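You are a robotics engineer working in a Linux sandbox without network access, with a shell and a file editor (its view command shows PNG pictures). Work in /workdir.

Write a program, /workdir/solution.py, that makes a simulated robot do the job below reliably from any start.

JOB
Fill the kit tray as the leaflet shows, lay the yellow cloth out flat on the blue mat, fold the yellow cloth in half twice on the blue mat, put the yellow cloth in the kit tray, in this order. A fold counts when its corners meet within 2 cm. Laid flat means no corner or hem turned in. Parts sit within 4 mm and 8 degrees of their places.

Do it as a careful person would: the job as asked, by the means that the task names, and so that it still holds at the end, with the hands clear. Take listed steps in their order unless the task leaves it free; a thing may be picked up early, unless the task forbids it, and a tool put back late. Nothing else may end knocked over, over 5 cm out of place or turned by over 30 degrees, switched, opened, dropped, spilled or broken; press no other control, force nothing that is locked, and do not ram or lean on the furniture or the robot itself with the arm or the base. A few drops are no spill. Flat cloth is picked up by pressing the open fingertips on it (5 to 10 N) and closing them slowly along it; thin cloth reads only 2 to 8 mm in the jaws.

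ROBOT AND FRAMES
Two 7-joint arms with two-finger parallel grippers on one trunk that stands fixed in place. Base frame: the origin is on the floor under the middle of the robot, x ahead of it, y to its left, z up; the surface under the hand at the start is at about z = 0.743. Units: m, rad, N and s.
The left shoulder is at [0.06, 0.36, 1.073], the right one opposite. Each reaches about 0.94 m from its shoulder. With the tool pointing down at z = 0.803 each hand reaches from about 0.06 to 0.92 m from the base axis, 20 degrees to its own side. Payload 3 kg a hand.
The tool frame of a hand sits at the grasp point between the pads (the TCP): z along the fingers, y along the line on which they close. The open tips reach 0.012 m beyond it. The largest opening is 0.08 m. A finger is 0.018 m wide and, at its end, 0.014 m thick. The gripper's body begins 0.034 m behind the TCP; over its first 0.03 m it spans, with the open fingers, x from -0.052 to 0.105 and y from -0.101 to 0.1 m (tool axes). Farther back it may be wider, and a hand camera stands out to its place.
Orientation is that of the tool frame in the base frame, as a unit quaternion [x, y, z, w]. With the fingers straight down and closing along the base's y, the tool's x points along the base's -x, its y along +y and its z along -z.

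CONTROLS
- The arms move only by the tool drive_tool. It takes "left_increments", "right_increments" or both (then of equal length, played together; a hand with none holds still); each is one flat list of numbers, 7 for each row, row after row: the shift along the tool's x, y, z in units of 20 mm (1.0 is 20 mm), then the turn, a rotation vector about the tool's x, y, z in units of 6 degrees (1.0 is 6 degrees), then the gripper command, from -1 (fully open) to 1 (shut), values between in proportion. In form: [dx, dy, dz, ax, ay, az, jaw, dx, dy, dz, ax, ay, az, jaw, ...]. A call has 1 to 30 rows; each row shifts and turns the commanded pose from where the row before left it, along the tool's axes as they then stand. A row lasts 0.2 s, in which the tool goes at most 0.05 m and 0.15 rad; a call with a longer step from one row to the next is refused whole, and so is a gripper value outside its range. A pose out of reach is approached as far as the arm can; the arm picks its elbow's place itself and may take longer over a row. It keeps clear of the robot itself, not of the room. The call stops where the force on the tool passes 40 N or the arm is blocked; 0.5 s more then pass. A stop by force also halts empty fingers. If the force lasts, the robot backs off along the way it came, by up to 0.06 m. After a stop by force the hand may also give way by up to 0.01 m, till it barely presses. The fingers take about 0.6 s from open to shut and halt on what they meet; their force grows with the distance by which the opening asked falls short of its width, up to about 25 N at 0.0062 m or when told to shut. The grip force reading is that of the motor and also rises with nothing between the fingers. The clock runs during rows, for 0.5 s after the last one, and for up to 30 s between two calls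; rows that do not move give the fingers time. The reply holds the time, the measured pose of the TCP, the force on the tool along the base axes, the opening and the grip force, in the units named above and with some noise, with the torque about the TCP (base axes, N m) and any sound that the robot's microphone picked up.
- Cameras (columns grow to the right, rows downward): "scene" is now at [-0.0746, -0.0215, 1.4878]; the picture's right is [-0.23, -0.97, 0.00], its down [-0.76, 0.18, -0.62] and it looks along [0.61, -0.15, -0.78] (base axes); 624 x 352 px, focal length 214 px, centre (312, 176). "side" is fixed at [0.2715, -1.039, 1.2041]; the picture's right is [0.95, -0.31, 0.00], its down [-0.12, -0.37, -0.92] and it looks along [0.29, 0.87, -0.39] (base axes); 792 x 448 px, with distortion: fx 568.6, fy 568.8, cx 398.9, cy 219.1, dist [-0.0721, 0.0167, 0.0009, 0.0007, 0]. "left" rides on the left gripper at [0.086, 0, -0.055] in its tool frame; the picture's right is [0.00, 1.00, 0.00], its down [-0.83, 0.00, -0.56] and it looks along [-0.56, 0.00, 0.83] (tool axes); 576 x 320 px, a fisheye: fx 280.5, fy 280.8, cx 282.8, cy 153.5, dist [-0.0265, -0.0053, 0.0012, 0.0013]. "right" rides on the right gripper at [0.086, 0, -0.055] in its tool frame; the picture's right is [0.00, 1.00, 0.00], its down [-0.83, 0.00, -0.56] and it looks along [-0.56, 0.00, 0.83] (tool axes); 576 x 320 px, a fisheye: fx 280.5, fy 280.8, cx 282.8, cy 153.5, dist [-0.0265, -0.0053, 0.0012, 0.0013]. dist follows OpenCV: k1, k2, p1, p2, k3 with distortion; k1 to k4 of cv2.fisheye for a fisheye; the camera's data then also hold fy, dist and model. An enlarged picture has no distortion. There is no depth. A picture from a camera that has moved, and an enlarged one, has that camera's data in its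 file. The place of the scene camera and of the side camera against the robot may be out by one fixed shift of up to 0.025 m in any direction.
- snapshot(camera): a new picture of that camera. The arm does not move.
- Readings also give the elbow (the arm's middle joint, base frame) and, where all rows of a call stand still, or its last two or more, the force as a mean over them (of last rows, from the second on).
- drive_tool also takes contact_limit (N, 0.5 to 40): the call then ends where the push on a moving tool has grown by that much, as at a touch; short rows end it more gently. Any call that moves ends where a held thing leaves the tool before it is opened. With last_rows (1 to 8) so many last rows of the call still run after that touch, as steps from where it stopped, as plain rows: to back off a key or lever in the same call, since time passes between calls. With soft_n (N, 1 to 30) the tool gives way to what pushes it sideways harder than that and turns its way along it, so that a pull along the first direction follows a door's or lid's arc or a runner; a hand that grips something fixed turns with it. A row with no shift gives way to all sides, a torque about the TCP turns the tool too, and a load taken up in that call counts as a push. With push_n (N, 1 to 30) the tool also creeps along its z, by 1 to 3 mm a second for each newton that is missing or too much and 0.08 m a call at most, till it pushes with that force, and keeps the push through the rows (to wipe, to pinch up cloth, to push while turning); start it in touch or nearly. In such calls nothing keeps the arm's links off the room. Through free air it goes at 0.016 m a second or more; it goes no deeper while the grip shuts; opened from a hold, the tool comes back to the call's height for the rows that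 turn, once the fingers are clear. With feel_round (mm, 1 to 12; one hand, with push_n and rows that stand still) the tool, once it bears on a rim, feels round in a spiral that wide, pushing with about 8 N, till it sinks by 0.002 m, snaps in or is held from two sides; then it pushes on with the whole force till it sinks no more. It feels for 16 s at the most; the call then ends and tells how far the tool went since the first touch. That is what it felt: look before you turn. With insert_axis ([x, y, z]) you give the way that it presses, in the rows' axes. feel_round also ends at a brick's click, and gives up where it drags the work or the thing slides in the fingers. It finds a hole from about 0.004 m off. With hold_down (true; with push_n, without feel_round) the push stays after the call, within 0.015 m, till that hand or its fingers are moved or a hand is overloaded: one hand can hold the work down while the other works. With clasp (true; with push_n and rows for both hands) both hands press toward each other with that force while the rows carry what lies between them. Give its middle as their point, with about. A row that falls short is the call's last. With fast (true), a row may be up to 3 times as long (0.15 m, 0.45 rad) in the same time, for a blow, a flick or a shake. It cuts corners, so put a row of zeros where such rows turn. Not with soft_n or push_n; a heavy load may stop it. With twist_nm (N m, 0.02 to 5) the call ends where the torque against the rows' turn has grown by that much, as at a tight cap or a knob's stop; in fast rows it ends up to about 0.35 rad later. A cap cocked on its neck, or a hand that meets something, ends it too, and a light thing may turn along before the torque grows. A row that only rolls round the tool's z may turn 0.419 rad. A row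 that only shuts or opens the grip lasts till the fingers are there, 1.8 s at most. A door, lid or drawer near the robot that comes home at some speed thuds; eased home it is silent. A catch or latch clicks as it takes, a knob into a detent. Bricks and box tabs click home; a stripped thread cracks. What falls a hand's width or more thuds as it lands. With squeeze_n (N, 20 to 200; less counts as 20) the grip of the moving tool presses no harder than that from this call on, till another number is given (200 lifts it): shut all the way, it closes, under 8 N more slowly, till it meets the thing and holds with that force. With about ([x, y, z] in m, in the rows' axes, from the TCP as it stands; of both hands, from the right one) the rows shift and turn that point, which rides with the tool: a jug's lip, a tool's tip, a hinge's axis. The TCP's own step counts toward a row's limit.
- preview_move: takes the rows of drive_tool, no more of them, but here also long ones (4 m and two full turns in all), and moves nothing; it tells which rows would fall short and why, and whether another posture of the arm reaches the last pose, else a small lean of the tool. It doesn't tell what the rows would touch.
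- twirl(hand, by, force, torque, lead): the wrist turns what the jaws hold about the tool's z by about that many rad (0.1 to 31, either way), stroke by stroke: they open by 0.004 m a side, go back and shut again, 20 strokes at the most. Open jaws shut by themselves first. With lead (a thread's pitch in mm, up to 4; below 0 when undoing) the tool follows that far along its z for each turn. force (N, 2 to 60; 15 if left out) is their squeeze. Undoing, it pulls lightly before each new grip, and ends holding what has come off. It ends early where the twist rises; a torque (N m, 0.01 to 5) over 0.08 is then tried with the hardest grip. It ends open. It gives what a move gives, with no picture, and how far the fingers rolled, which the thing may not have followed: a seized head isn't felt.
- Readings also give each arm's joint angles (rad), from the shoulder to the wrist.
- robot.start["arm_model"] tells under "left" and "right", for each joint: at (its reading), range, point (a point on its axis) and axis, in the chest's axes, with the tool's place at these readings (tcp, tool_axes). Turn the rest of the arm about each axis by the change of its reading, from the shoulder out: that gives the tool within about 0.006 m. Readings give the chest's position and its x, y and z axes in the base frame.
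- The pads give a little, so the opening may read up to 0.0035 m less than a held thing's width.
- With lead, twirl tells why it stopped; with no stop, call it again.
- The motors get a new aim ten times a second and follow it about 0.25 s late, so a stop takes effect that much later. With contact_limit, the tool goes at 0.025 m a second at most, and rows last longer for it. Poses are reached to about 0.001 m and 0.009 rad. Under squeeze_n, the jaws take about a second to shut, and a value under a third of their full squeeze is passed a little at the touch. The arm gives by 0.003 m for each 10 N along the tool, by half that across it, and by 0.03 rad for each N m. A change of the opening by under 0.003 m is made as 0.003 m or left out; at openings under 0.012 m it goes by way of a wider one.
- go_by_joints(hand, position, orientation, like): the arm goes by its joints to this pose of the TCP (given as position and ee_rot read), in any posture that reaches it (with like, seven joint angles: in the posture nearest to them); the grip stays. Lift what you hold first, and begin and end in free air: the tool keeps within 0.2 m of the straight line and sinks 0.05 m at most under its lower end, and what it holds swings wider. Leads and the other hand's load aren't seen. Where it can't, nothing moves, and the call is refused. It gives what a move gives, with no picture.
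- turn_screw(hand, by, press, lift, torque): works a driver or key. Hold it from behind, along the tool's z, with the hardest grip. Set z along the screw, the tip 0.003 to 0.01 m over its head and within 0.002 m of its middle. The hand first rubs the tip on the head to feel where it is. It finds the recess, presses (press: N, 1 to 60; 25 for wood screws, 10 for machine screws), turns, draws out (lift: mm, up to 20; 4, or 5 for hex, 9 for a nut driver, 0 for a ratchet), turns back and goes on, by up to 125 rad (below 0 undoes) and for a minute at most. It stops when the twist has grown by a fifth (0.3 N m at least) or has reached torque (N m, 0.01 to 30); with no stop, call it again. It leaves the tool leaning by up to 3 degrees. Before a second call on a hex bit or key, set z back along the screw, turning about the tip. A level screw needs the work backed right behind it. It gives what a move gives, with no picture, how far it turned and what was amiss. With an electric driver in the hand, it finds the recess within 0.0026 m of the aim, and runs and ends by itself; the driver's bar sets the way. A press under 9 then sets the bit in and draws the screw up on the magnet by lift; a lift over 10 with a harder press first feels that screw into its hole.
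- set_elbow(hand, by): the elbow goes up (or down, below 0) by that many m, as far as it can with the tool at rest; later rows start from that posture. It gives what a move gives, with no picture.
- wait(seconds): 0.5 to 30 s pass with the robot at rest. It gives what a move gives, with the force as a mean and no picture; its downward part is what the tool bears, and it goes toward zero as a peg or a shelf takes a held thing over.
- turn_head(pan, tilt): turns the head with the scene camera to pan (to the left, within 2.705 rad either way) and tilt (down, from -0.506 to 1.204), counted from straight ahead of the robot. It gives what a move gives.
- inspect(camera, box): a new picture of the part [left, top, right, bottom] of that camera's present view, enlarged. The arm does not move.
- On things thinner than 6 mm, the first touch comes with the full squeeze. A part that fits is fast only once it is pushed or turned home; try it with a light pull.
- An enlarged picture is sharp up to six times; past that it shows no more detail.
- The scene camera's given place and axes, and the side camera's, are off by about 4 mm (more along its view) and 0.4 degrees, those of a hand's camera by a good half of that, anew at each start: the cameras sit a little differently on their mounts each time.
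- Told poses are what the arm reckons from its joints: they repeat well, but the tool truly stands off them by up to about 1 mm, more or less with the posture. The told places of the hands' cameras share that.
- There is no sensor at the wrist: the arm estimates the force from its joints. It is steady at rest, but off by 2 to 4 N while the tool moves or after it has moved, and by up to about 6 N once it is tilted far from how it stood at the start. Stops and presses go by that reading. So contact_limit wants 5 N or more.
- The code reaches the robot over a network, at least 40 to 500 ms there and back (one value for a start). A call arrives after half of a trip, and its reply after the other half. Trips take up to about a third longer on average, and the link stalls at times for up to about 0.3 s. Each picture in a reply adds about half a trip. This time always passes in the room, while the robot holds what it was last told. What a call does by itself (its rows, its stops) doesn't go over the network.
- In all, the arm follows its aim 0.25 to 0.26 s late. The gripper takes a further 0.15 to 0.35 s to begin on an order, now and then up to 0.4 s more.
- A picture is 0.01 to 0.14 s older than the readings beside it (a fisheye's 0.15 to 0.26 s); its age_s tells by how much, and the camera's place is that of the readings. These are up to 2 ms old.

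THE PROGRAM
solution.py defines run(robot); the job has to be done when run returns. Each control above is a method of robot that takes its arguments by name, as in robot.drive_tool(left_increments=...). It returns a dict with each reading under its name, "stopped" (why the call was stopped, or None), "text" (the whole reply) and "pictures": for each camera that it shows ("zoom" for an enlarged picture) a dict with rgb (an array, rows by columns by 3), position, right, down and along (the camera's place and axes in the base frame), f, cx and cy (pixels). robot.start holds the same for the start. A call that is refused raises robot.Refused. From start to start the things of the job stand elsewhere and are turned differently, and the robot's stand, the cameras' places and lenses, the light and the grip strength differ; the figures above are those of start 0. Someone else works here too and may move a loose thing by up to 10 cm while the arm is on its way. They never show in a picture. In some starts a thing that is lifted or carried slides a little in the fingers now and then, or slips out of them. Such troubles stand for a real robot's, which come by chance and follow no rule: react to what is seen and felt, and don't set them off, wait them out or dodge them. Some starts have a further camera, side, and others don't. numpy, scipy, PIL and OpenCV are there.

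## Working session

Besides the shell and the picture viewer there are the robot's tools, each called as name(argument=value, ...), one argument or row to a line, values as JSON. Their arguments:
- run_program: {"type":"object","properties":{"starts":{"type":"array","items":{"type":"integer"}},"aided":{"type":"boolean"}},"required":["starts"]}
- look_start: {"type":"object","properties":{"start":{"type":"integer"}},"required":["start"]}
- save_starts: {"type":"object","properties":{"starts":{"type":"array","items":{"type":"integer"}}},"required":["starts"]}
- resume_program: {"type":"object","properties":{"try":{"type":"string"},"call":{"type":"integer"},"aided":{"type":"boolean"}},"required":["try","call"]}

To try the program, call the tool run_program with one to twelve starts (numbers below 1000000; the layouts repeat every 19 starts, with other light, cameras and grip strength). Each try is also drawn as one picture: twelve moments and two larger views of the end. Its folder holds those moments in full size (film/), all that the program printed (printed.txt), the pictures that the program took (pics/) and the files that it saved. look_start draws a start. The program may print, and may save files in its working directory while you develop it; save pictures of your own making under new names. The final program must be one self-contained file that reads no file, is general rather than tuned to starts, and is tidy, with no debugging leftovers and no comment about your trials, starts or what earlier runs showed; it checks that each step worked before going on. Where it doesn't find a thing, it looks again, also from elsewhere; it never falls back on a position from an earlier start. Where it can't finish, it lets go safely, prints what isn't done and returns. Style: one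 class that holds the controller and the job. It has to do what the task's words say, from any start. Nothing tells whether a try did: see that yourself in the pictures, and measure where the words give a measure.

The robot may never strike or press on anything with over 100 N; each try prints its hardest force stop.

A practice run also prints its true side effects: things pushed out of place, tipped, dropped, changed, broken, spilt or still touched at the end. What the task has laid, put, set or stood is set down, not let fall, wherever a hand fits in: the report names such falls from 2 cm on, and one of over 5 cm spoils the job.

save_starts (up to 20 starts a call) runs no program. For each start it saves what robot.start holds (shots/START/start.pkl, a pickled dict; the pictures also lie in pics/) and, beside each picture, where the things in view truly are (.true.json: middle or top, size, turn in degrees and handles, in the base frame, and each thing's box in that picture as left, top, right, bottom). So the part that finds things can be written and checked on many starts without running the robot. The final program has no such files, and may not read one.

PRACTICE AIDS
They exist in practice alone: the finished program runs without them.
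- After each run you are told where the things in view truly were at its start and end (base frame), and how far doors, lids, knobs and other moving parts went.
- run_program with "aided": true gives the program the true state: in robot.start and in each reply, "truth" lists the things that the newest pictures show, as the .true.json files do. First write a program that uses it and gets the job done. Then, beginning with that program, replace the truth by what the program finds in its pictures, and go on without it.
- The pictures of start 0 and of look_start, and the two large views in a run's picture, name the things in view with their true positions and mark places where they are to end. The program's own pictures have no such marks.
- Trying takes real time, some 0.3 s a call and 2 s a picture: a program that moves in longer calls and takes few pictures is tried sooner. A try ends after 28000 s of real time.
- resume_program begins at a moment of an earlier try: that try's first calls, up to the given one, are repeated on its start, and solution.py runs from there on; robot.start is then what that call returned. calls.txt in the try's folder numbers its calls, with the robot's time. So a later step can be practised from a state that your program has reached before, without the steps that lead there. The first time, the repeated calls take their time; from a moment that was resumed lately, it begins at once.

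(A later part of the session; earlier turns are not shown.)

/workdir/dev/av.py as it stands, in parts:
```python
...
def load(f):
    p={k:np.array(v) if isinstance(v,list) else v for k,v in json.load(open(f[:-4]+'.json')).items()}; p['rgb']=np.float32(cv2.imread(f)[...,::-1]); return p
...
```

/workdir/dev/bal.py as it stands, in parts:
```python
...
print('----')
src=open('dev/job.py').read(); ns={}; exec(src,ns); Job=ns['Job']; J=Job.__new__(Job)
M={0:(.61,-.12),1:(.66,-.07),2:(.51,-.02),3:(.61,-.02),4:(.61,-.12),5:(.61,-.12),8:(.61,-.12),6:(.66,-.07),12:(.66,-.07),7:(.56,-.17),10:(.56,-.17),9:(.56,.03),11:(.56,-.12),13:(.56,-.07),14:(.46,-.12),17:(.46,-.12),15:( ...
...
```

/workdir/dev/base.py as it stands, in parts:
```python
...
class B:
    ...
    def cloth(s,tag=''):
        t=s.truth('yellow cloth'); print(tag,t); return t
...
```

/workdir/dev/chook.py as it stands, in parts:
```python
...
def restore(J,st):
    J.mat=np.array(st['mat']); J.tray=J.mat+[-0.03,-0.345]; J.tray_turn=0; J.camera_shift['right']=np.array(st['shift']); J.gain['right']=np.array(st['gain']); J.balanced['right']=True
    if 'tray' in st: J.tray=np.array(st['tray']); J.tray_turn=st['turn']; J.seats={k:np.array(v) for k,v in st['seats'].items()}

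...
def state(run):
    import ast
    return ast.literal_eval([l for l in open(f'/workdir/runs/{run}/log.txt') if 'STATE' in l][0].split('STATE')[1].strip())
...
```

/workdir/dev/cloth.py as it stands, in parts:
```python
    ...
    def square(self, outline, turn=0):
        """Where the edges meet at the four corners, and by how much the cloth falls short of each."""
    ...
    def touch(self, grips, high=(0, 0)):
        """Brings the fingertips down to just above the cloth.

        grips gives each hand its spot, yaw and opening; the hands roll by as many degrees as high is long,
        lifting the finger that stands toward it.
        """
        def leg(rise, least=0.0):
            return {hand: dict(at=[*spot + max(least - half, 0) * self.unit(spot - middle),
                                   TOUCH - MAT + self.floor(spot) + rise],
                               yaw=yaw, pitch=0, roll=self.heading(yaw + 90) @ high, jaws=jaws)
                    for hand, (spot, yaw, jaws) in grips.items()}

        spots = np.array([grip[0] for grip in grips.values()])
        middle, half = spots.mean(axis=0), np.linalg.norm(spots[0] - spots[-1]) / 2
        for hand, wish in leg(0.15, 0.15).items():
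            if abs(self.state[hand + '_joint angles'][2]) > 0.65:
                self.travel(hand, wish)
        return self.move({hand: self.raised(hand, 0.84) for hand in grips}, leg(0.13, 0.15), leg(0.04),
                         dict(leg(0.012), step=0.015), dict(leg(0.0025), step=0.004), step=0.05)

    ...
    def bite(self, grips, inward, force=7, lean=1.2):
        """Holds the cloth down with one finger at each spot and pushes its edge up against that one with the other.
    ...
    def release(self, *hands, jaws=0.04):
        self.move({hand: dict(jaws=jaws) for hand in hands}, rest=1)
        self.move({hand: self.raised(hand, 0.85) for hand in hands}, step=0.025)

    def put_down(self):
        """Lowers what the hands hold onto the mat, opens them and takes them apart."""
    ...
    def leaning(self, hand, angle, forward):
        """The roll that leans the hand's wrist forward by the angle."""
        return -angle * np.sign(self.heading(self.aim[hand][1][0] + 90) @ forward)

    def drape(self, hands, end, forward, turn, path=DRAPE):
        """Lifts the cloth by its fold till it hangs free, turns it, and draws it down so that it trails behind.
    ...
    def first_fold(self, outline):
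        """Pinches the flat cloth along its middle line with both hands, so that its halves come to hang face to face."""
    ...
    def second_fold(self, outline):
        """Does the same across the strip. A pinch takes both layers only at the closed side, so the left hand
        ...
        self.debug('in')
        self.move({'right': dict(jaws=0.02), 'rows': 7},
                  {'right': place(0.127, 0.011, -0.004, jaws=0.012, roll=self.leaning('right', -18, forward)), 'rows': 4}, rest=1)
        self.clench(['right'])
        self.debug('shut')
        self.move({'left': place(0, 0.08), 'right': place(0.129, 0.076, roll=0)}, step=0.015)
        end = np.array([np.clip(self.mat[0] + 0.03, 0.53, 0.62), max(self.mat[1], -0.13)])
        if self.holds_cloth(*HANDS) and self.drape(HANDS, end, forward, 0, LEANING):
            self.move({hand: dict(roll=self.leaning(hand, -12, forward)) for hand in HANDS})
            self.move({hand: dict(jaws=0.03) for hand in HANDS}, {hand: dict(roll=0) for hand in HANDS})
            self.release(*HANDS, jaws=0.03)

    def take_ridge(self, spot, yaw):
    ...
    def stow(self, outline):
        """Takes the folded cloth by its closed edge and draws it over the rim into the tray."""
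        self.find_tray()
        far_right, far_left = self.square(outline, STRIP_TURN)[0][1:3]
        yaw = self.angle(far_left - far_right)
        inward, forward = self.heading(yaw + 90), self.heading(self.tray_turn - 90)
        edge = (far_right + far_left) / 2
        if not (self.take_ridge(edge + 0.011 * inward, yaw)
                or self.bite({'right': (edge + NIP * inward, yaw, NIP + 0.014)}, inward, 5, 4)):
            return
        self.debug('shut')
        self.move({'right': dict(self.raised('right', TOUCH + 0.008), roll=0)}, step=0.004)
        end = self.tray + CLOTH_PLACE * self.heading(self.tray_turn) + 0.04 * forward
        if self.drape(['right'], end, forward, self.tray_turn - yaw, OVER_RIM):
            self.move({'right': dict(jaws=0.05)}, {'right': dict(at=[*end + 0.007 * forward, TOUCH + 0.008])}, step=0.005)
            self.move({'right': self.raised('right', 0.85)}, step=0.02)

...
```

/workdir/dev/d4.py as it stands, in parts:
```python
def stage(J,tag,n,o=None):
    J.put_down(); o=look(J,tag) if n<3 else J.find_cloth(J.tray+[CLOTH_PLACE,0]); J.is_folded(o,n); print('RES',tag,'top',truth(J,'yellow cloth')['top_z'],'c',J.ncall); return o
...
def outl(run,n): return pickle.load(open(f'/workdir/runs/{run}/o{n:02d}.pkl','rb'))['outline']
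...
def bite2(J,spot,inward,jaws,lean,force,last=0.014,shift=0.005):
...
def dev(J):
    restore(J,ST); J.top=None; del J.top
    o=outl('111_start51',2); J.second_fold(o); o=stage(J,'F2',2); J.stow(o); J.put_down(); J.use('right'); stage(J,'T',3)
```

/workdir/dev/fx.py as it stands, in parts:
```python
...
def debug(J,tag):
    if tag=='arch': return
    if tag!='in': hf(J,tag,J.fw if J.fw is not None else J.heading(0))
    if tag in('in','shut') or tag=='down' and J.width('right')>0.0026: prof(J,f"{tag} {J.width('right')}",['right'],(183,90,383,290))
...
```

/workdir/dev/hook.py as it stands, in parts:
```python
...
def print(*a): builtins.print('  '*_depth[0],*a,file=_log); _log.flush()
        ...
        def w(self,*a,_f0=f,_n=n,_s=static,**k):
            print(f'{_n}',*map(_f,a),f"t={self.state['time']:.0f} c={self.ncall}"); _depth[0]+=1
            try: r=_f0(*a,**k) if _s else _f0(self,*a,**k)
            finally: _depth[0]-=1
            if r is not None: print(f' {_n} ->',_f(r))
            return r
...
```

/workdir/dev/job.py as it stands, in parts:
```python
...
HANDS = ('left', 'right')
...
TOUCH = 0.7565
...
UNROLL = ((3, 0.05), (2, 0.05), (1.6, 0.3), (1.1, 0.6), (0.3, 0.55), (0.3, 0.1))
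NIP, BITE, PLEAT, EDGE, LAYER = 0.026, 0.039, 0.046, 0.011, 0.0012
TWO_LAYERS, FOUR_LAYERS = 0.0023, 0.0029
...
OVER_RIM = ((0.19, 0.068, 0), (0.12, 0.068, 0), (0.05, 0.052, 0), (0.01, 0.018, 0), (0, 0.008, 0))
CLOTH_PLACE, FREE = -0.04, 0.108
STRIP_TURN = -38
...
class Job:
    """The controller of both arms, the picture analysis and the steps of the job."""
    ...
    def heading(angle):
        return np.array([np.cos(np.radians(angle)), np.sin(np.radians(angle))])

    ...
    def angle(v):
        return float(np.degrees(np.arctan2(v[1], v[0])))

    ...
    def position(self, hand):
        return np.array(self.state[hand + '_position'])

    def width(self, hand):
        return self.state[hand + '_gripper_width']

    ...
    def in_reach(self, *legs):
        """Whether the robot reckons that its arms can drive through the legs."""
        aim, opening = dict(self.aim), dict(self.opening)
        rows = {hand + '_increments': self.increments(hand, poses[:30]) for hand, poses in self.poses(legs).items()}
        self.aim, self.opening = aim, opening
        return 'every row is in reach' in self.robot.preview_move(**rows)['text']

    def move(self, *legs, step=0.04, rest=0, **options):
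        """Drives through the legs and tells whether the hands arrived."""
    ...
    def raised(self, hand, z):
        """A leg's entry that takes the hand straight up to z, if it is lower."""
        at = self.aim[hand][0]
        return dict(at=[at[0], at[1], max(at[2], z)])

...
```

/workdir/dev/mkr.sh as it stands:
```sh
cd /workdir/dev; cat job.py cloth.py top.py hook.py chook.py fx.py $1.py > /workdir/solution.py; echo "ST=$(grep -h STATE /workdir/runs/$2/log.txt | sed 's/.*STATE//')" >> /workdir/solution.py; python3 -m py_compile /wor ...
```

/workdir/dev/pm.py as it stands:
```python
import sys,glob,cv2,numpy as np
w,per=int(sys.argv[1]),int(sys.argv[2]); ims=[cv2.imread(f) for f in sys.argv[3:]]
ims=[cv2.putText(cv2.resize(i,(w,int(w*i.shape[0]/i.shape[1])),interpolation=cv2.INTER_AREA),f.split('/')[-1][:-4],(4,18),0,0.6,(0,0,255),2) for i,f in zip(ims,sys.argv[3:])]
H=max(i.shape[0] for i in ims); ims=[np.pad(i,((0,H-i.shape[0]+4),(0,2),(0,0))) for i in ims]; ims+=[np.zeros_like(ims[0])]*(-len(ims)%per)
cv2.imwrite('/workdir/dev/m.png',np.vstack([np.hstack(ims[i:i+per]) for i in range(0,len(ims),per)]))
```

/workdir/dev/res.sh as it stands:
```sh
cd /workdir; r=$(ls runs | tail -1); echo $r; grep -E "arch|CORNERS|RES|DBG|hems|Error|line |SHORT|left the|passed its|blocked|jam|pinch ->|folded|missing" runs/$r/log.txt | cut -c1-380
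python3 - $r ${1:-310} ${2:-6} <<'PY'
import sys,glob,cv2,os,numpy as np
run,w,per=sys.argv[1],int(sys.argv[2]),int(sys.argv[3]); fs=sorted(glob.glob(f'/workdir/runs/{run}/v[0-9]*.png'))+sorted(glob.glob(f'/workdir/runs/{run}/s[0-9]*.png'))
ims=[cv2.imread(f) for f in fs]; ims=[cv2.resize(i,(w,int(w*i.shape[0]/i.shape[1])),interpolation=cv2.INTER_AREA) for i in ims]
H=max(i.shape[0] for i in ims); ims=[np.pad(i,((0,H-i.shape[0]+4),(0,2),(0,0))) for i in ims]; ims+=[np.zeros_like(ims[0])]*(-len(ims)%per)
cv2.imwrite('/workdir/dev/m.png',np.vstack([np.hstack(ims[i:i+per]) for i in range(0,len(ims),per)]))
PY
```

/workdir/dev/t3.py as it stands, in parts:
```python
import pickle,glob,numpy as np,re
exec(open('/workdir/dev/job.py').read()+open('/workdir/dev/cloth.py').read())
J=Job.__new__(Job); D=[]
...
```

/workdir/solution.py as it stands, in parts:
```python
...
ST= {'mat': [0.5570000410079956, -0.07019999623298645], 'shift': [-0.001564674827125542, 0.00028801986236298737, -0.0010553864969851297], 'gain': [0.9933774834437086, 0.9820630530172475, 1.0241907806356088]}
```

```bash
cd /workdir; d=$(ls -dt runs/*/ | head -1); echo $d; grep -E 'DBG|RES|arch|CORN|Error|folded|jam' $d/log.txt | cut -c1-200; sh dev/res.sh 330 5
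```

```text
runs/153_start51/
 DBG strip fwd [ 149.  146. -149. -146.] side [-2.  1.  3. -2.] z [ 0.  0.  0. 11.]
 arch 0.03225 0.033
 DBG shut fwd [104. 102. -84. -80.] side [-42. -41. -48. -46.] z [3. 0. 0. 9.] gap 188 [0.0025, 0.0032]
 DBG up fwd [ 35.  13.   8. -11.] side [-50. -56. -52. -59.] z [67. 63. 67. 87.] gap 48 [0.0025, 0.0032]
 DBG lean 25
 DBG down fwd [ -95. -101.  -99.  -85.] side [-55. -55. -59. -61.] z [ 0.  0.  0. 12.] gap 17 [0.0025, 0.0032]
 DBG landed fwd [ -94. -102.  -99.  -87.] side [-55. -56. -59. -61.] z [ 0.  0.  0. 14.] gap 16 [0.0305, 0.0302]
 folded 2 0.1477 0.1498 0.951 [ 6. -1.  1.  5.] [146. 134. 148. 151.]
 RES f2 T [15] c 48
 CORNERS 2 2 1 z0 | 5 -7 z14 | -3 1 z0 | -3 5 z0
 RES F2 top 0.762 c 48
 DBG shut fwd [-138. -144. -142. -117.] side [-57. -57. -59. -63.] z [ 0.  0.  1. 14.] gap 28 [0.004]
 DBG up fwd [-116. -122. -121.  -91.] side [-50. -49. -51. -57.] z [ 0.  0.  1. 14.] gap 32 [0.0018]
 DBG lean 25
 DBG down fwd [-143. -148. -149. -109.] side [-78. -78. -76. -75.] z [ 1.  1.  2. 15.] gap 40 [0.0018]
 folded 3 0.1518 0.1672 0.899 [9. 1. 5. 8.] [142. 150. 157. 166.]
 RES f3 F [39] c 73
 CORNERS 3 0 5 z1 | 0 -27 z15 | 1 11 z2 | 0 10 z1
 RES T top 0.764 c 73
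153_start51
 DBG strip fwd [ 149.  146. -149. -146.] side [-2.  1.  3. -2.] z [ 0.  0.  0. 11.]
 pinch -> True [0.0022]
 pinch -> True [0.002]
 pinch -> True [0.0025]
 arch 0.03225 0.033
 DBG shut fwd [104. 102. -84. -80.] side [-42. -41. -48. -46.] z [3. 0. 0. 9.] gap 188 [0.0025, 0.0032]
 DBG up fwd [ 35.  13.   8. -11.] side [-50. -56. -52. -59.] z [67. 63. 67. 87.] gap 48 [0.0025, 0.0032]
 DBG lean 25
 DBG down fwd [ -95. -101.  -99.  -85.] side [-55. -55. -59. -61.] z [ 0.  0.  0. 12.] gap 17 [0.0025, 0.0032]
 DBG landed fwd [ -94. -102.  -99.  -87.] side [-55. -56. -59. -61.] z [ 0.  0.  0. 14.] gap 16 [0.0305, 0.0302]
 folded 2 0.1477 0.1498 0.951 [ 6. -1.  1.  5.] [146. 134. 148. 151.]
 RES f2 T [15] c 48
 CORNERS 2 2 1 z0 | 5 -7 z14 | -3 1 z0 | -3 5 z0
 RES F2 top 0.762 c 48
 pinch -> True [0.004]
 DBG shut fwd [-138. -144. -142. -117.] side [-57. -57. -59. -63.] z [ 0.  0.  1. 14.] gap 28 [0.004]
 DBG up fwd [-116. -122. -121.  -91.] side [-50. -49. -51. -57.] z [ 0.  0.  1. 14.] gap 32 [0.0018]
 DBG lean 25
 DBG down fwd [-143. -148. -149. -109.] side [-78. -78. -76. -75.] z [ 1.  1.  2. 15.] gap 40 [0.0018]
 folded 3 0.1518 0.1672 0.899 [9. 1. 5. 8.] [142. 150. 157. 166.]
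 RES f3 F [39] c 73
 CORNERS 3 0 5 z1 | 0 -27 z15 | 1 11 z2 | 0 10 z1
 RES T top 0.764 c 73
```

View /workdir/dev/m.png

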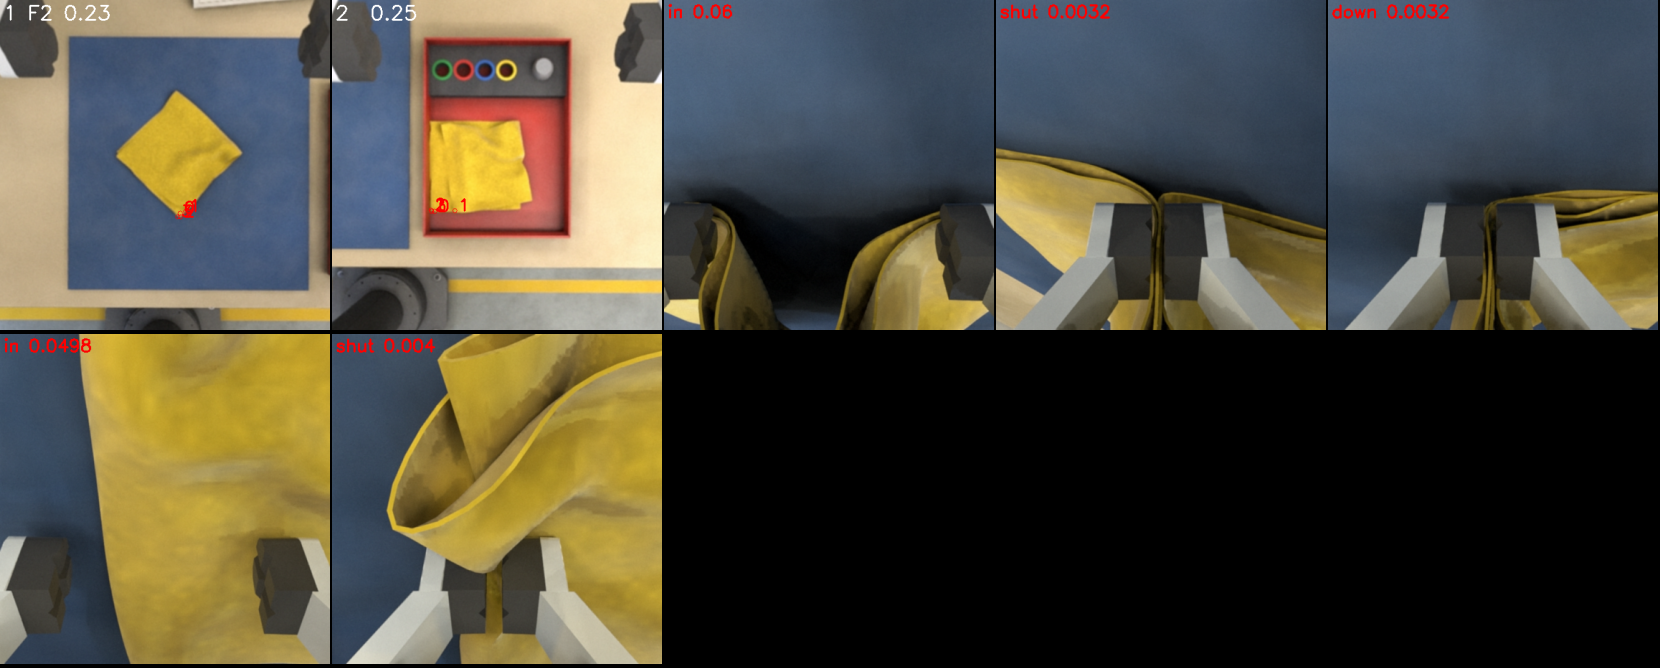

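```bash
cd /workdir; cp dev/y.py dev/d4.py; cat >> dev/d4.py <<'E'
def rest_of_stow(J,yaw):
    forward=J.heading(-90); end=J.tray+[CLOTH_PLACE,0]+0.04*forward
    J.drape(['right'], end, forward, -yaw, OVER_RIM)
    J.move({'right': dict(jaws=0.05)}, {'right': dict(at=[*end + 0.007 * forward, TOUCH + 0.008])}, step=0.005)
    J.move({'right': J.raised('right', 0.85)}, step=0.02); stage(J,'T',3)
def edge_of(J,o):
    far_right, far_left = J.square(o, STRIP_TURN)[0][1:3]; yaw=J.angle(far_left - far_right); return (far_right + far_left) / 2, J.heading(yaw+90), yaw
E
cp dev/d4.py dev/y.py; cat >> dev/d4.py <<'E'
def dev(J):
    restore(J,ST); o=outl('153_start51',1); edge,inward,yaw=edge_of(J,o)
    bite2(J,edge+0.042*inward,inward,0.054,3.5,9); rest_of_stow(J,yaw)
E
sh dev/mkr.sh d4 104_start51
```

```text
(no output)
```

resume_program(
  try="153_start51",
  call=185,
  aided=true,
)

```text
start 51: the program ran to its end; ended at 467 s after 27 calls; force stops 0; side effects: none; picture: runs/154_start51/film.png
truly, at the start (base frame, m): green service fuse middle [0.515, 0.286, 0.765], turned -145.0 degrees; red service fuse middle [0.492, 0.34, 0.765], turned 35.0 degrees; blue service fuse middle [0.385, 0.276, 0.765], turned 121.0 degrees; yellow service fuse middle [0.453, 0.168, 0.765], turned 53.0 degrees; purple tape roll middle [0.441, 0.429, 0.749], turned -129.0 degrees; yellow cloth middle [0.649, 0.293, 0.757], its own corners [[0.666, 0.39, 0.741], [0.646, 0.3, 0.741], [0.603, 0.157, 0.741], [0.578, 0.321, 0.742]], 26% lying open; blue mat top [0.56, -0.07, 0.743], turned -90.0 degrees; kit tray top [0.49, -0.415, 0.744], turned -90.0 degrees
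truly, at the end (base frame, m): green service fuse middle [0.558, 0.608, 0.765], turned 135.0 degrees; red service fuse middle [0.502, 0.61, 0.765], turned -20.0 degrees; blue service fuse middle [0.439, 0.609, 0.765], turned 46.0 degrees; yellow service fuse middle [0.381, 0.609, 0.765], turned -16.0 degrees; purple tape roll middle [0.627, 0.608, 0.749], turned 131.0 degrees; yellow cloth middle [0.486, -0.41, 0.749], its own corners [[0.42, -0.333, 0.745], [0.42, -0.358, 0.759], [0.422, -0.336, 0.747], [0.421, -0.334, 0.746]], 24% lying open; blue mat top [0.56, -0.07, 0.743], turned -90.0 degrees; kit tray top [0.49, -0.415, 0.744], turned -90.0 degrees; kit tray middle [0.53, -0.415, 0.76], turned -90.0 degrees
```

```bash
cd /workdir; d=$(ls -dt runs/*/ | head -1); echo $d; grep -E 'DBG|RES|arch|CORN|Error|folded|jam' $d/log.txt | cut -c1-200; sh dev/res.sh 330 5; sed -n 180,190p runs/153_start51/calls.txt | cut -c1-100
```

```text
runs/154_start51/
 DBG press fwd [-123. -115. -128. -130.] side [-72. -76. -76. -73.] z [ 0. 14.  0.  0.] gap 16 0.0532 0.7572
 DBG half fwd [-120. -110. -124. -127.] side [-73. -76. -78. -75.] z [ 0. 14.  0.  0.] gap 17 0.033 0.7567
 DBG pushed fwd [-112. -102. -118. -119.] side [-73. -75. -76. -74.] z [ 0. 14.  1.  0.] gap 17 0.013 0.7568
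 DBG shut fwd [-113. -101. -118. -120.] side [-69. -69. -69. -67.] z [ 0. 14.  0.  0.] gap 19 0.0027 0.7575
 DBG lift fwd [-113. -101. -118. -120.] side [-66. -67. -68. -65.] z [ 0. 14.  0.  0.] gap 19 0.0027 0.7589
 DBG up fwd [-92. -70. -91. -92.] side [-55. -60. -57. -54.] z [ 0. 15.  0.  0.] gap 22 [0.0027]
 DBG lean 25
 DBG down fwd [-121.  -96. -118. -120.] side [-67. -68. -65. -66.] z [ 1. 15.  3.  2.] gap 25 [0.0027]
 folded 3 0.1506 0.154 0.878 [ 5. -1.  3.  8.] [141. 123. 154. 153.]
 RES f3 F [24] c 27
 CORNERS 3 0 7 z1 | 0 -17 z15 | 1 4 z3 | 0 6 z2
 RES T top 0.775 c 27
154_start51
 DBG press fwd [-123. -115. -128. -130.] side [-72. -76. -76. -73.] z [ 0. 14.  0.  0.] gap 16 0.0532 0.7572
 DBG half fwd [-120. -110. -124. -127.] side [-73. -76. -78. -75.] z [ 0. 14.  0.  0.] gap 17 0.033 0.7567
 DBG pushed fwd [-112. -102. -118. -119.] side [-73. -75. -76. -74.] z [ 0. 14.  1.  0.] gap 17 0.013 0.7568
 DBG shut fwd [-113. -101. -118. -120.] side [-69. -69. -69. -67.] z [ 0. 14.  0.  0.] gap 19 0.0027 0.7575
 DBG lift fwd [-113. -101. -118. -120.] side [-66. -67. -68. -65.] z [ 0. 14.  0.  0.] gap 19 0.0027 0.7589
 DBG up fwd [-92. -70. -91. -92.] side [-55. -60. -57. -54.] z [ 0. 15.  0.  0.] gap 22 [0.0027]
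 DBG lean 25
 DBG down fwd [-121.  -96. -118. -120.] side [-67. -68. -65. -66.] z [ 1. 15.  3.  2.] gap 25 [0.0027]
 folded 3 0.1506 0.154 0.878 [ 5. -1.  3.  8.] [141. 123. 154. 153.]
 RES f3 F [24] c 27
 CORNERS 3 0 7 z1 | 0 -17 z15 | 1 4 z3 | 0 6 z2
 RES T top 0.775 c 27
180 428.8 s drive_tool
181 429.6 s drive_tool
182 432.2 s go_by_joints
183 433.6 s drive_tool
184 437.0 s go_by_joints
185 437.8 s drive_tool
186 437.9 s inspect
187 440.7 s go_by_joints
188 442.3 s drive_tool
189 442.4 s snapshot
190 446.3 s drive_tool
```

View /workdir/dev/m.png

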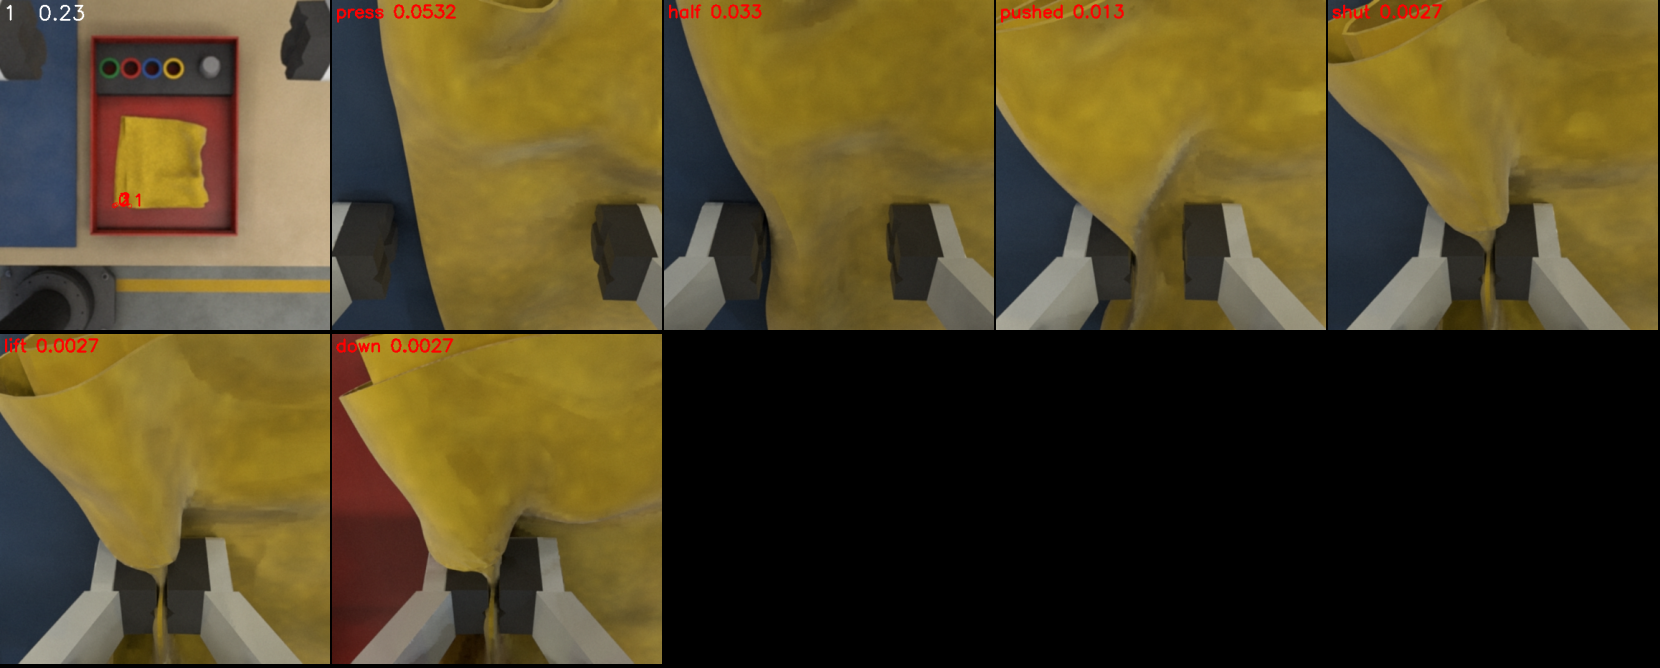

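```bash
cd /workdir; for s in 86 88; do grep -n -A14 'RES f2' runs/144_start$s/log.txt | cut -c1-170; done; ls runs/144_start88; grep -n -B3 -A12 'def take_ridge' dev/cloth_old11.py; grep -n -A32 'def second_fold' dev/cloth_old11.py | tail -16; python3 dev/pm.py 330 5 runs/144_start88/s*.png runs/144_start86/s*.png
```

```text
88: RES f2 T [23] c 202
89- CORNERS 2 -9 -1 z13 | 5 -11 z0 | 4 2 z0 | 0 11 z4
90- stow arr(288, 2) t=520 c=204
91-   DBG shut fwd [-110. -121. -126. -126.] side [-94. -84. -79. -95.] z [ 0.  0.  2. 12.] gap 22 [0.0042]
92-   DBG up fwd [-114. -130. -130. -132.] side [-56. -41. -38. -52.] z [0. 0. 0. 5.] gap 24 [0.0021]
93-   ~ 218 {} stopped in row 6 (right hand): the force on the tool passed its limit at 40 r[0.4905, -0.5268, 0.7921] F[-2.0, 1.9, 2.3] w0.0021
94-   DBG down fwd [-109. -125. -126. -125.] side [-72. -58. -56. -68.] z [-3. -3. -3.  3.] gap 23 [0.0021]
95- VIEW 14 sm1 c=225 area 0.218 (0.23, [15, 3, 19, 12, 9, 22], 0.791) j3 -0.026 -0.222
96- folded 3 0.1496 0.1525 0.86 [13.  1.  0.  6.] [156. 105. 141. 168.]
97- RES f3 F [21] c 225
98- CORNERS 3 -4 3 z3 | -7 -11 z-3 | 4 3 z-3 | 7 4 z-3
99- RES done
100- VIEW 15 sm1 c=231 area 0.186 (0.23, [15, 3, 19, 12, 9, 22], 0.791) j3 -0.026 0.386
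101- VIEW 16 sm1 c=234 area 0.221 (0.23, [15, 3, 19, 12, 9, 22], 0.791) j3 -0.026 0.122
102- Not done time
74: RES f2 T [21] c 177
75- CORNERS 2 -6 3 z7 | -1 4 z5 | 0 3 z4 | 9 -10 z0
76- stow arr(293, 2) t=447 c=179
77-   DBG shut fwd [-106. -123. -123. -126.] side [-91. -87. -87. -90.] z [0. 5. 6. 8.] gap 20 [0.0038]
78-   DBG up fwd [-103. -119. -120. -121.] side [-73. -67. -66. -69.] z [0. 5. 6. 7.] gap 18 [0.0035]
79-   DBG down fwd [-136. -137. -136. -135.] side [-62. -63. -64. -66.] z [ 2.  9. 10. 12.] gap 4 [0.0037]
80- VIEW 13 tu3 c=201 area 0.245 (0.25, [2, 1, 1, 4, 4, 2], 0.761) j3 -0.033 -0.14
81- folded 3 0.1508 0.1513 0.964 [2. 1. 1. 4.] [145. 147. 148. 152.]
82- RES f3 T [4] c 201
83- CORNERS 3 -2 -1 z12 | 0 0 z10 | 0 1 z9 | 1 0 z2
84- RES done
85- VIEW 14 tu3 c=207 area 0.167 (0.25, [2, 1, 1, 4, 4, 2], 0.761) j3 -0.033 0.332
86- VIEW 15 tu3 c=210 area 0.246 (0.25, [2, 1, 1, 4, 4, 2], 0.761) j3 -0.033 -0.035
87- Not done time
88- end t 497.5 calls 210 real 1186
c01.pkl
c02.pkl
c03.pkl
c04.pkl
calls.txt
film
film.png
log.txt
o01.pkl
o02.pkl
o03.pkl
o04.pkl
o05.pkl
o06.pkl
o07.pkl
o08.pkl
o09.pkl
o10.pkl
o11.pkl
o12.pkl
o13.pkl
o14.pkl
o15.pkl
pics
printed.txt
s01.png
s02.png
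s03.png
s04.png
s05.png
s06.png
solution.py
v01.png
v02.png
v03.png
v04.png
v05.png
v06.png
v07.png
v08.png
v09.png
v10.png
v11.png
v12.png
v13.png
v14.png
v15.png
531-        if self.holds_cloth(*HANDS) and self.drape(HANDS, end, forward, 0):
532-            self.release(*HANDS, jaws=0.03)
533-
534:    def take_ridge(self, spot, yaw):
535-        """Shuts the right hand, just above the mat, on the folded edge that stands up there; tells whether it has all layers."""
536-        def leg(rise, **more):
537-            return {'right': dict(at=[*spot, TOUCH + rise], **more)}
538-
539-        if self.move(leg(0.1, yaw=yaw, pitch=0, roll=0, jaws=0.04), leg(0.035), dict(leg(0.006), step=0.008), step=0.05, rest=1):
540-            self.debug('in')
541-            self.move({'right': dict(jaws=0.012), 'rows': 6}, rest=1)
542-            if self.clench(['right']) and self.width('right') > 0.0028:
543-                return True
544-        self.release('right')
545-        return False
546-
512-            spot = spot + draw * along
513-            self.move({'left': place(0, 0.04), 'right': place(0.17, 0.06)}, step=0.006, rest=2)
514-            height, width = self.arch_height(spot - 0.137 * along, forward)
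515-            print('arch', height, width)
516-            self.debug('arch')
517-            if height > 0.029 or height > 0.018 and width < 0.018:
518-                break
519-        else:
520-            return
521-        rise = np.clip(height - 0.011, 0.016, 0.026)
522-        if not self.move({'right': place(0.124, 0.055, pitch=10)}, dict({'right': place(0.124, rise)}, step=0.01),
523-                         step=0.02, rest=1):
524-            return
525-        self.debug('in')
526-        self.move({'right': dict(jaws=0.012), 'rows': 8}, rest=1)
527-        self.clench(['right'])
```

View /workdir/dev/m.png

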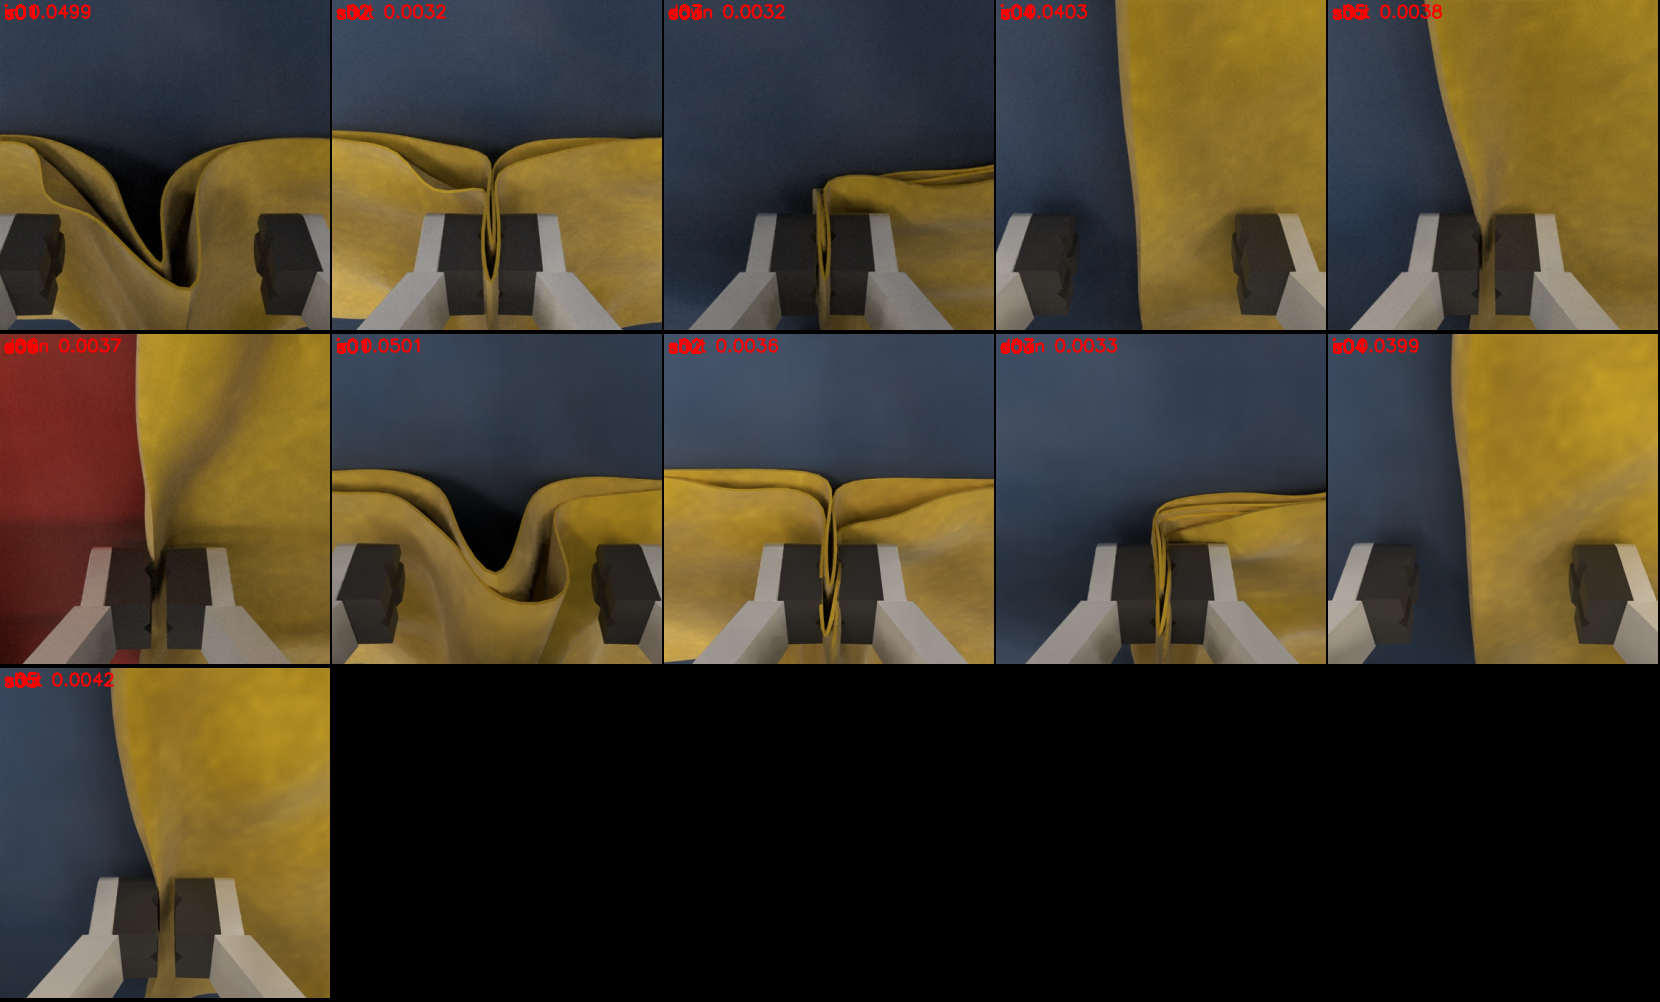

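```bash
cd /workdir; cp dev/cloth.py dev/cloth_old12.py; python3 - <<'E'
def rep(f,a,b):
    s=open(f).read(); assert s.count(a)==1,(a,s.count(a)); open(f,'w').write(s.replace(a,b))
c='dev/cloth.py'
rep(c,'''            self.move({hand: dict(roll=self.leaning(hand, -12, forward)) for hand in HANDS})
            self.move({hand: dict(jaws=0.03) for hand in HANDS}, {hand: dict(roll=0) for hand in HANDS})
            self.release(*HANDS, jaws=0.03)
''','''            self.leave_ridge(forward, min(height - 0.016, 0.017))

    def leave_ridge(self, forward, higher):
        """Shifts the right hand's grip up the fold and bends that back, so that it stays standing as a low ridge."""
        spot = self.aim['right'][0][:2]

        def leg(ahead, rise, **jaws):
            return {'right': dict(at=[*spot + ahead * forward, TOUCH + rise], **jaws)}

        if higher > 0.003:
            self.move(leg(0, 0.008, jaws=0.013))
            self.move(leg(0, 0.008 + higher), leg(0, 0.008 + higher, jaws=0.0), step=0.005, rest=2)
            self.move(leg(0.7 * higher, 0.008 + 0.7 * higher), leg(higher + 0.002, 0.006), step=0.006)
            self.debug('shut')
        self.move({hand: dict(roll=self.leaning(hand, -12, forward)) for hand in HANDS})
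        self.move({hand: dict(jaws=0.03) for hand in HANDS}, {hand: dict(roll=0) for hand in HANDS})
        self.release(*HANDS, jaws=0.03)
''')
rep(c,"or self.bite({'right': (edge + NIP * inward, yaw, NIP + 0.014)}, inward, 5, 4)):","or self.bite({'right': (edge + (BITE + 0.003) * inward, yaw, BITE + 0.015)}, inward, 9, 3.5)):")
rep('dev/job.py',"NIP, BITE, PLEAT, EDGE, LAYER = 0.026, 0.039,","BITE, PLEAT, EDGE, LAYER = 0.039,")
E
grep -n NIP dev/job.py dev/cloth.py; cat dev/hook.py | head -60
cat > dev/mock.py <<'E'
import sys,pickle,numpy as np
from scipy.spatial.transform import Rotation as R
src=open('/workdir/dev/job.py').read()+open('/workdir/dev/cloth.py').read()+open('/workdir/dev/top.py').read()
exec(src)
class Mock:
    class Refused(Exception): pass
    def __init__(s):
        s.p={'left':np.array([.5,.3,1.]),'right':np.array([.5,-.3,1.])}; s.q={h:R.from_quat([0,1,0,0]) for h in HANDS}; s.w={h:.08 for h in HANDS}; s.t=0; s.start=s.rep()
    def rep(s):
        d={'stopped':None,'text':'every row is in reach','time':s.t}
        for h in HANDS: d.update({h+'_position':s.p[h].tolist(),h+'_ee_rot':s.q[h].as_quat().tolist(),h+'_gripper_width':s.w[h],h+'_joint angles':[0]*7})
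        return d
    def drive_tool(s,**k):
        for h in HANDS:
            rows=np.array(k.get(h+'_increments',[])).reshape(-1,7); assert len(rows)<=30
            for r in rows:
                lim=3 if k.get('fast') else 1
                assert np.linalg.norm(r[:3])*.02<=.0501*lim and np.linalg.norm(r[3:6])*np.radians(6)<=.1501*lim,r
                s.p[h]=s.p[h]+s.q[h].apply(r[:3]*.02); s.q[h]=s.q[h]*R.from_rotvec(r[3:6]*np.radians(6)); s.w[h]=max((1-r[6])*.04,.0035)
        s.t+=.2*max(len(k.get(h+'_increments',[])) for h in HANDS)/7+.7
        if V: print(round(s.t,1),np.round(s.p['left'],3),np.round(s.p['right'],3),s.w)
        return s.rep()
    def preview_move(s,**k): return s.rep()
    def set_elbow(s,**k): return s.rep()
    def go_by_joints(s,hand,position,orientation,like): s.p[hand]=np.array(position); s.q[hand]=R.from_quat(orientation); return s.rep()
V=len(sys.argv)>1
J=Job(Mock()); J.mat=np.array([.56,-.07]); J.tray=J.mat+[-.03,-.345]; J.tray_turn=0; J.debug=lambda t:print('dbg',t); J.arch_height=lambda *a:(.03,.03); J.find_tray=lambda:None
o=lambda r,n:pickle.load(open(f'/workdir/runs/{r}/o{n:02d}.pkl','rb'))['outline']
J.first_fold(o('111_start51',1)); J.put_down(); J.second_fold(o('111_start51',2)); J.put_down(); J.stow(o('153_start51',1)); J.put_down(); J.take_ridge=lambda *a:False; J.stow(o('153_start51',1)); print('ok',J.state['time'])
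E
python3 dev/mock.py v | sed -n 14,50p
```

```text
import builtins, functools, traceback, pickle, time as _time
_log=open('log.txt','w'); _depth=[0]
def print(*a): builtins.print('  '*_depth[0],*a,file=_log); _log.flush()
def _f(v):
    if isinstance(v,np.ndarray): return str(np.round(v,4).tolist()) if v.size<14 else f'arr{v.shape}'
    if isinstance(v,(float,np.floating)): return '%.4g'%v
    if isinstance(v,dict): return 'pic' if 'rgb' in v else '{'+','.join(f'{k}:{_f(x)}' for k,x in v.items())+'}'
    if isinstance(v,(list,tuple)): return '('+','.join(_f(x) for x in v)+')' if len(v)<12 else f'list{len(v)}'
    return 'fn' if callable(v) else str(v)
def trace(*names):
    for n in names:
        raw=Job.__dict__[n]; static=isinstance(raw,staticmethod); f=raw.__func__ if static else raw
        def w(self,*a,_f0=f,_n=n,_s=static,**k):
            print(f'{_n}',*map(_f,a),f"t={self.state['time']:.0f} c={self.ncall}"); _depth[0]+=1
            try: r=_f0(*a,**k) if _s else _f0(self,*a,**k)
            finally: _depth[0]-=1
            if r is not None: print(f' {_n} ->',_f(r))
            return r
        setattr(Job,n,w)
Job.ncall=0
_call=Job.call
def call(self,name,**k):
    r=_call(self,name,**k); self.ncall+=name!='preview_move'
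    if name not in('snapshot','inspect') and (r.get('stopped') or 'push_n' in k or 'contact_limit' in k):
        hs=[h for h in HANDS if h+'_increments' in k]
        print('~',self.ncall,{a:b for a,b in k.items() if 'incr' not in a},(r['stopped'] or '')[:75],*[f"{h[0]}{r[h+'_position']} F{r[h+'_contact_force']} w{r[h+'_gripper_width']}" for h in hs])
        if 'feel_round' in k: print(r['text'][:400])
    return r
Job.call=call
_move=Job.move
def move(self,*l,**k):
    r=_move(self,*l,**k)
    if not r and not self.state['stopped']: print('SHORT',_f(l[-1]),self.state['left_position'],self.state['right_position'])
    return r
Job.move=move
_peak=Job.peak
def peak(s,g):
    r=_peak(s,g); print('peak',_f(r)); return r
Job.peak=staticmethod(peak)
def truth(J,name,key=None):
    tr=J.state.get('truth') or []
    for t in (tr['things'] if isinstance(tr,dict) else tr):
        if t['name'].startswith(name) and (key is None or key in t): return t
def run(robot):
    J=Job(robot); t0=_time.time()
    try: dev(J)
    except Exception: _depth[0]=0; print(traceback.format_exc()); builtins.print('EXC',traceback.format_exc()[-200:])
    print('end t',J.state['time'],'calls',J.ncall,'real',round(_time.time()-t0))
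31.3 [ 0.596 -0.024  0.759] [ 0.448 -0.215  0.926] {'left': np.float64(0.05), 'right': np.float64(0.06)}
34.6 [ 0.596 -0.024  0.759] [ 0.448 -0.215  0.926] {'left': np.float64(0.018), 'right': np.float64(0.06)}
36.5 [ 0.596 -0.024  0.76 ] [ 0.448 -0.215  0.926] {'left': 0.0035, 'right': np.float64(0.06)}
37.6 [ 0.596 -0.024  0.786] [ 0.448 -0.215  0.926] {'left': 0.0035, 'right': np.float64(0.06)}
39.1 [ 0.596 -0.024  0.796] [ 0.49  -0.16   0.816] {'left': 0.0035, 'right': np.float64(0.06)}
40.6 [ 0.602 -0.016  0.796] [ 0.496 -0.152  0.816] {'left': 0.0035, 'right': np.float64(0.06)}
arch 0.03 0.03
43.1 [ 0.602 -0.016  0.796] [ 0.524 -0.116  0.764] {'left': 0.0035, 'right': np.float64(0.06)}
dbg in
46.2 [ 0.602 -0.016  0.796] [ 0.521 -0.114  0.768] {'left': 0.0035, 'right': np.float64(0.012000000000000002)}
48.1 [ 0.602 -0.016  0.796] [ 0.521 -0.114  0.768] {'left': 0.0035, 'right': 0.0035}
dbg shut
49.8 [ 0.602 -0.016  0.836] [ 0.523 -0.118  0.832] {'left': 0.0035, 'right': 0.0035}
52.7 [0.479 0.097 0.922] [ 0.4   -0.005  0.922] {'left': 0.0035, 'right': 0.0035}
dbg up
DBG lean 25
56.4 [ 0.629 -0.019  0.764] [ 0.551 -0.121  0.764] {'left': 0.0035, 'right': 0.0035}
dbg down
57.3 [ 0.629 -0.019  0.764] [ 0.551 -0.121  0.764] {'left': 0.0035, 'right': np.float64(0.012999999999999998)}
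59.2 [ 0.629 -0.019  0.764] [ 0.551 -0.121  0.778] {'left': 0.0035, 'right': 0.0035}
60.9 [ 0.629 -0.019  0.764] [ 0.563 -0.131  0.762] {'left': 0.0035, 'right': 0.0035}
dbg shut
62.0 [ 0.629 -0.019  0.764] [ 0.563 -0.131  0.762] {'left': 0.0035, 'right': 0.0035}
63.3 [ 0.629 -0.019  0.764] [ 0.563 -0.131  0.762] {'left': np.float64(0.03), 'right': np.float64(0.03)}
64.4 [ 0.629 -0.019  0.764] [ 0.563 -0.131  0.762] {'left': np.float64(0.03), 'right': np.float64(0.03)}
65.9 [ 0.629 -0.019  0.85 ] [ 0.563 -0.131  0.85 ] {'left': np.float64(0.03), 'right': np.float64(0.03)}
67.2 [0.665 0.041 0.87 ] [ 0.528 -0.191  0.87 ] {'left': np.float64(0.03), 'right': np.float64(0.03)}
69.9 [0.665 0.041 0.87 ] [ 0.62  -0.097  0.762] {'left': np.float64(0.03), 'right': np.float64(0.05)}
dbg in
72.2 [0.665 0.041 0.87 ] [ 0.62  -0.097  0.762] {'left': np.float64(0.03), 'right': np.float64(0.012000000000000002)}
74.1 [0.665 0.041 0.87 ] [ 0.62  -0.097  0.764] {'left': np.float64(0.03), 'right': 0.0035}
dbg shut
75.0 [0.665 0.041 0.87 ] [ 0.62  -0.097  0.764] {'left': np.float64(0.03), 'right': 0.0035}
78.3 [0.665 0.041 0.87 ] [ 0.49  -0.265  0.824] {'left': np.float64(0.03), 'right': 0.0035}
dbg up
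DBG lean 25
80.8 [0.665 0.041 0.87 ] [ 0.49  -0.455  0.764] {'left': np.float64(0.03), 'right': 0.0035}
```

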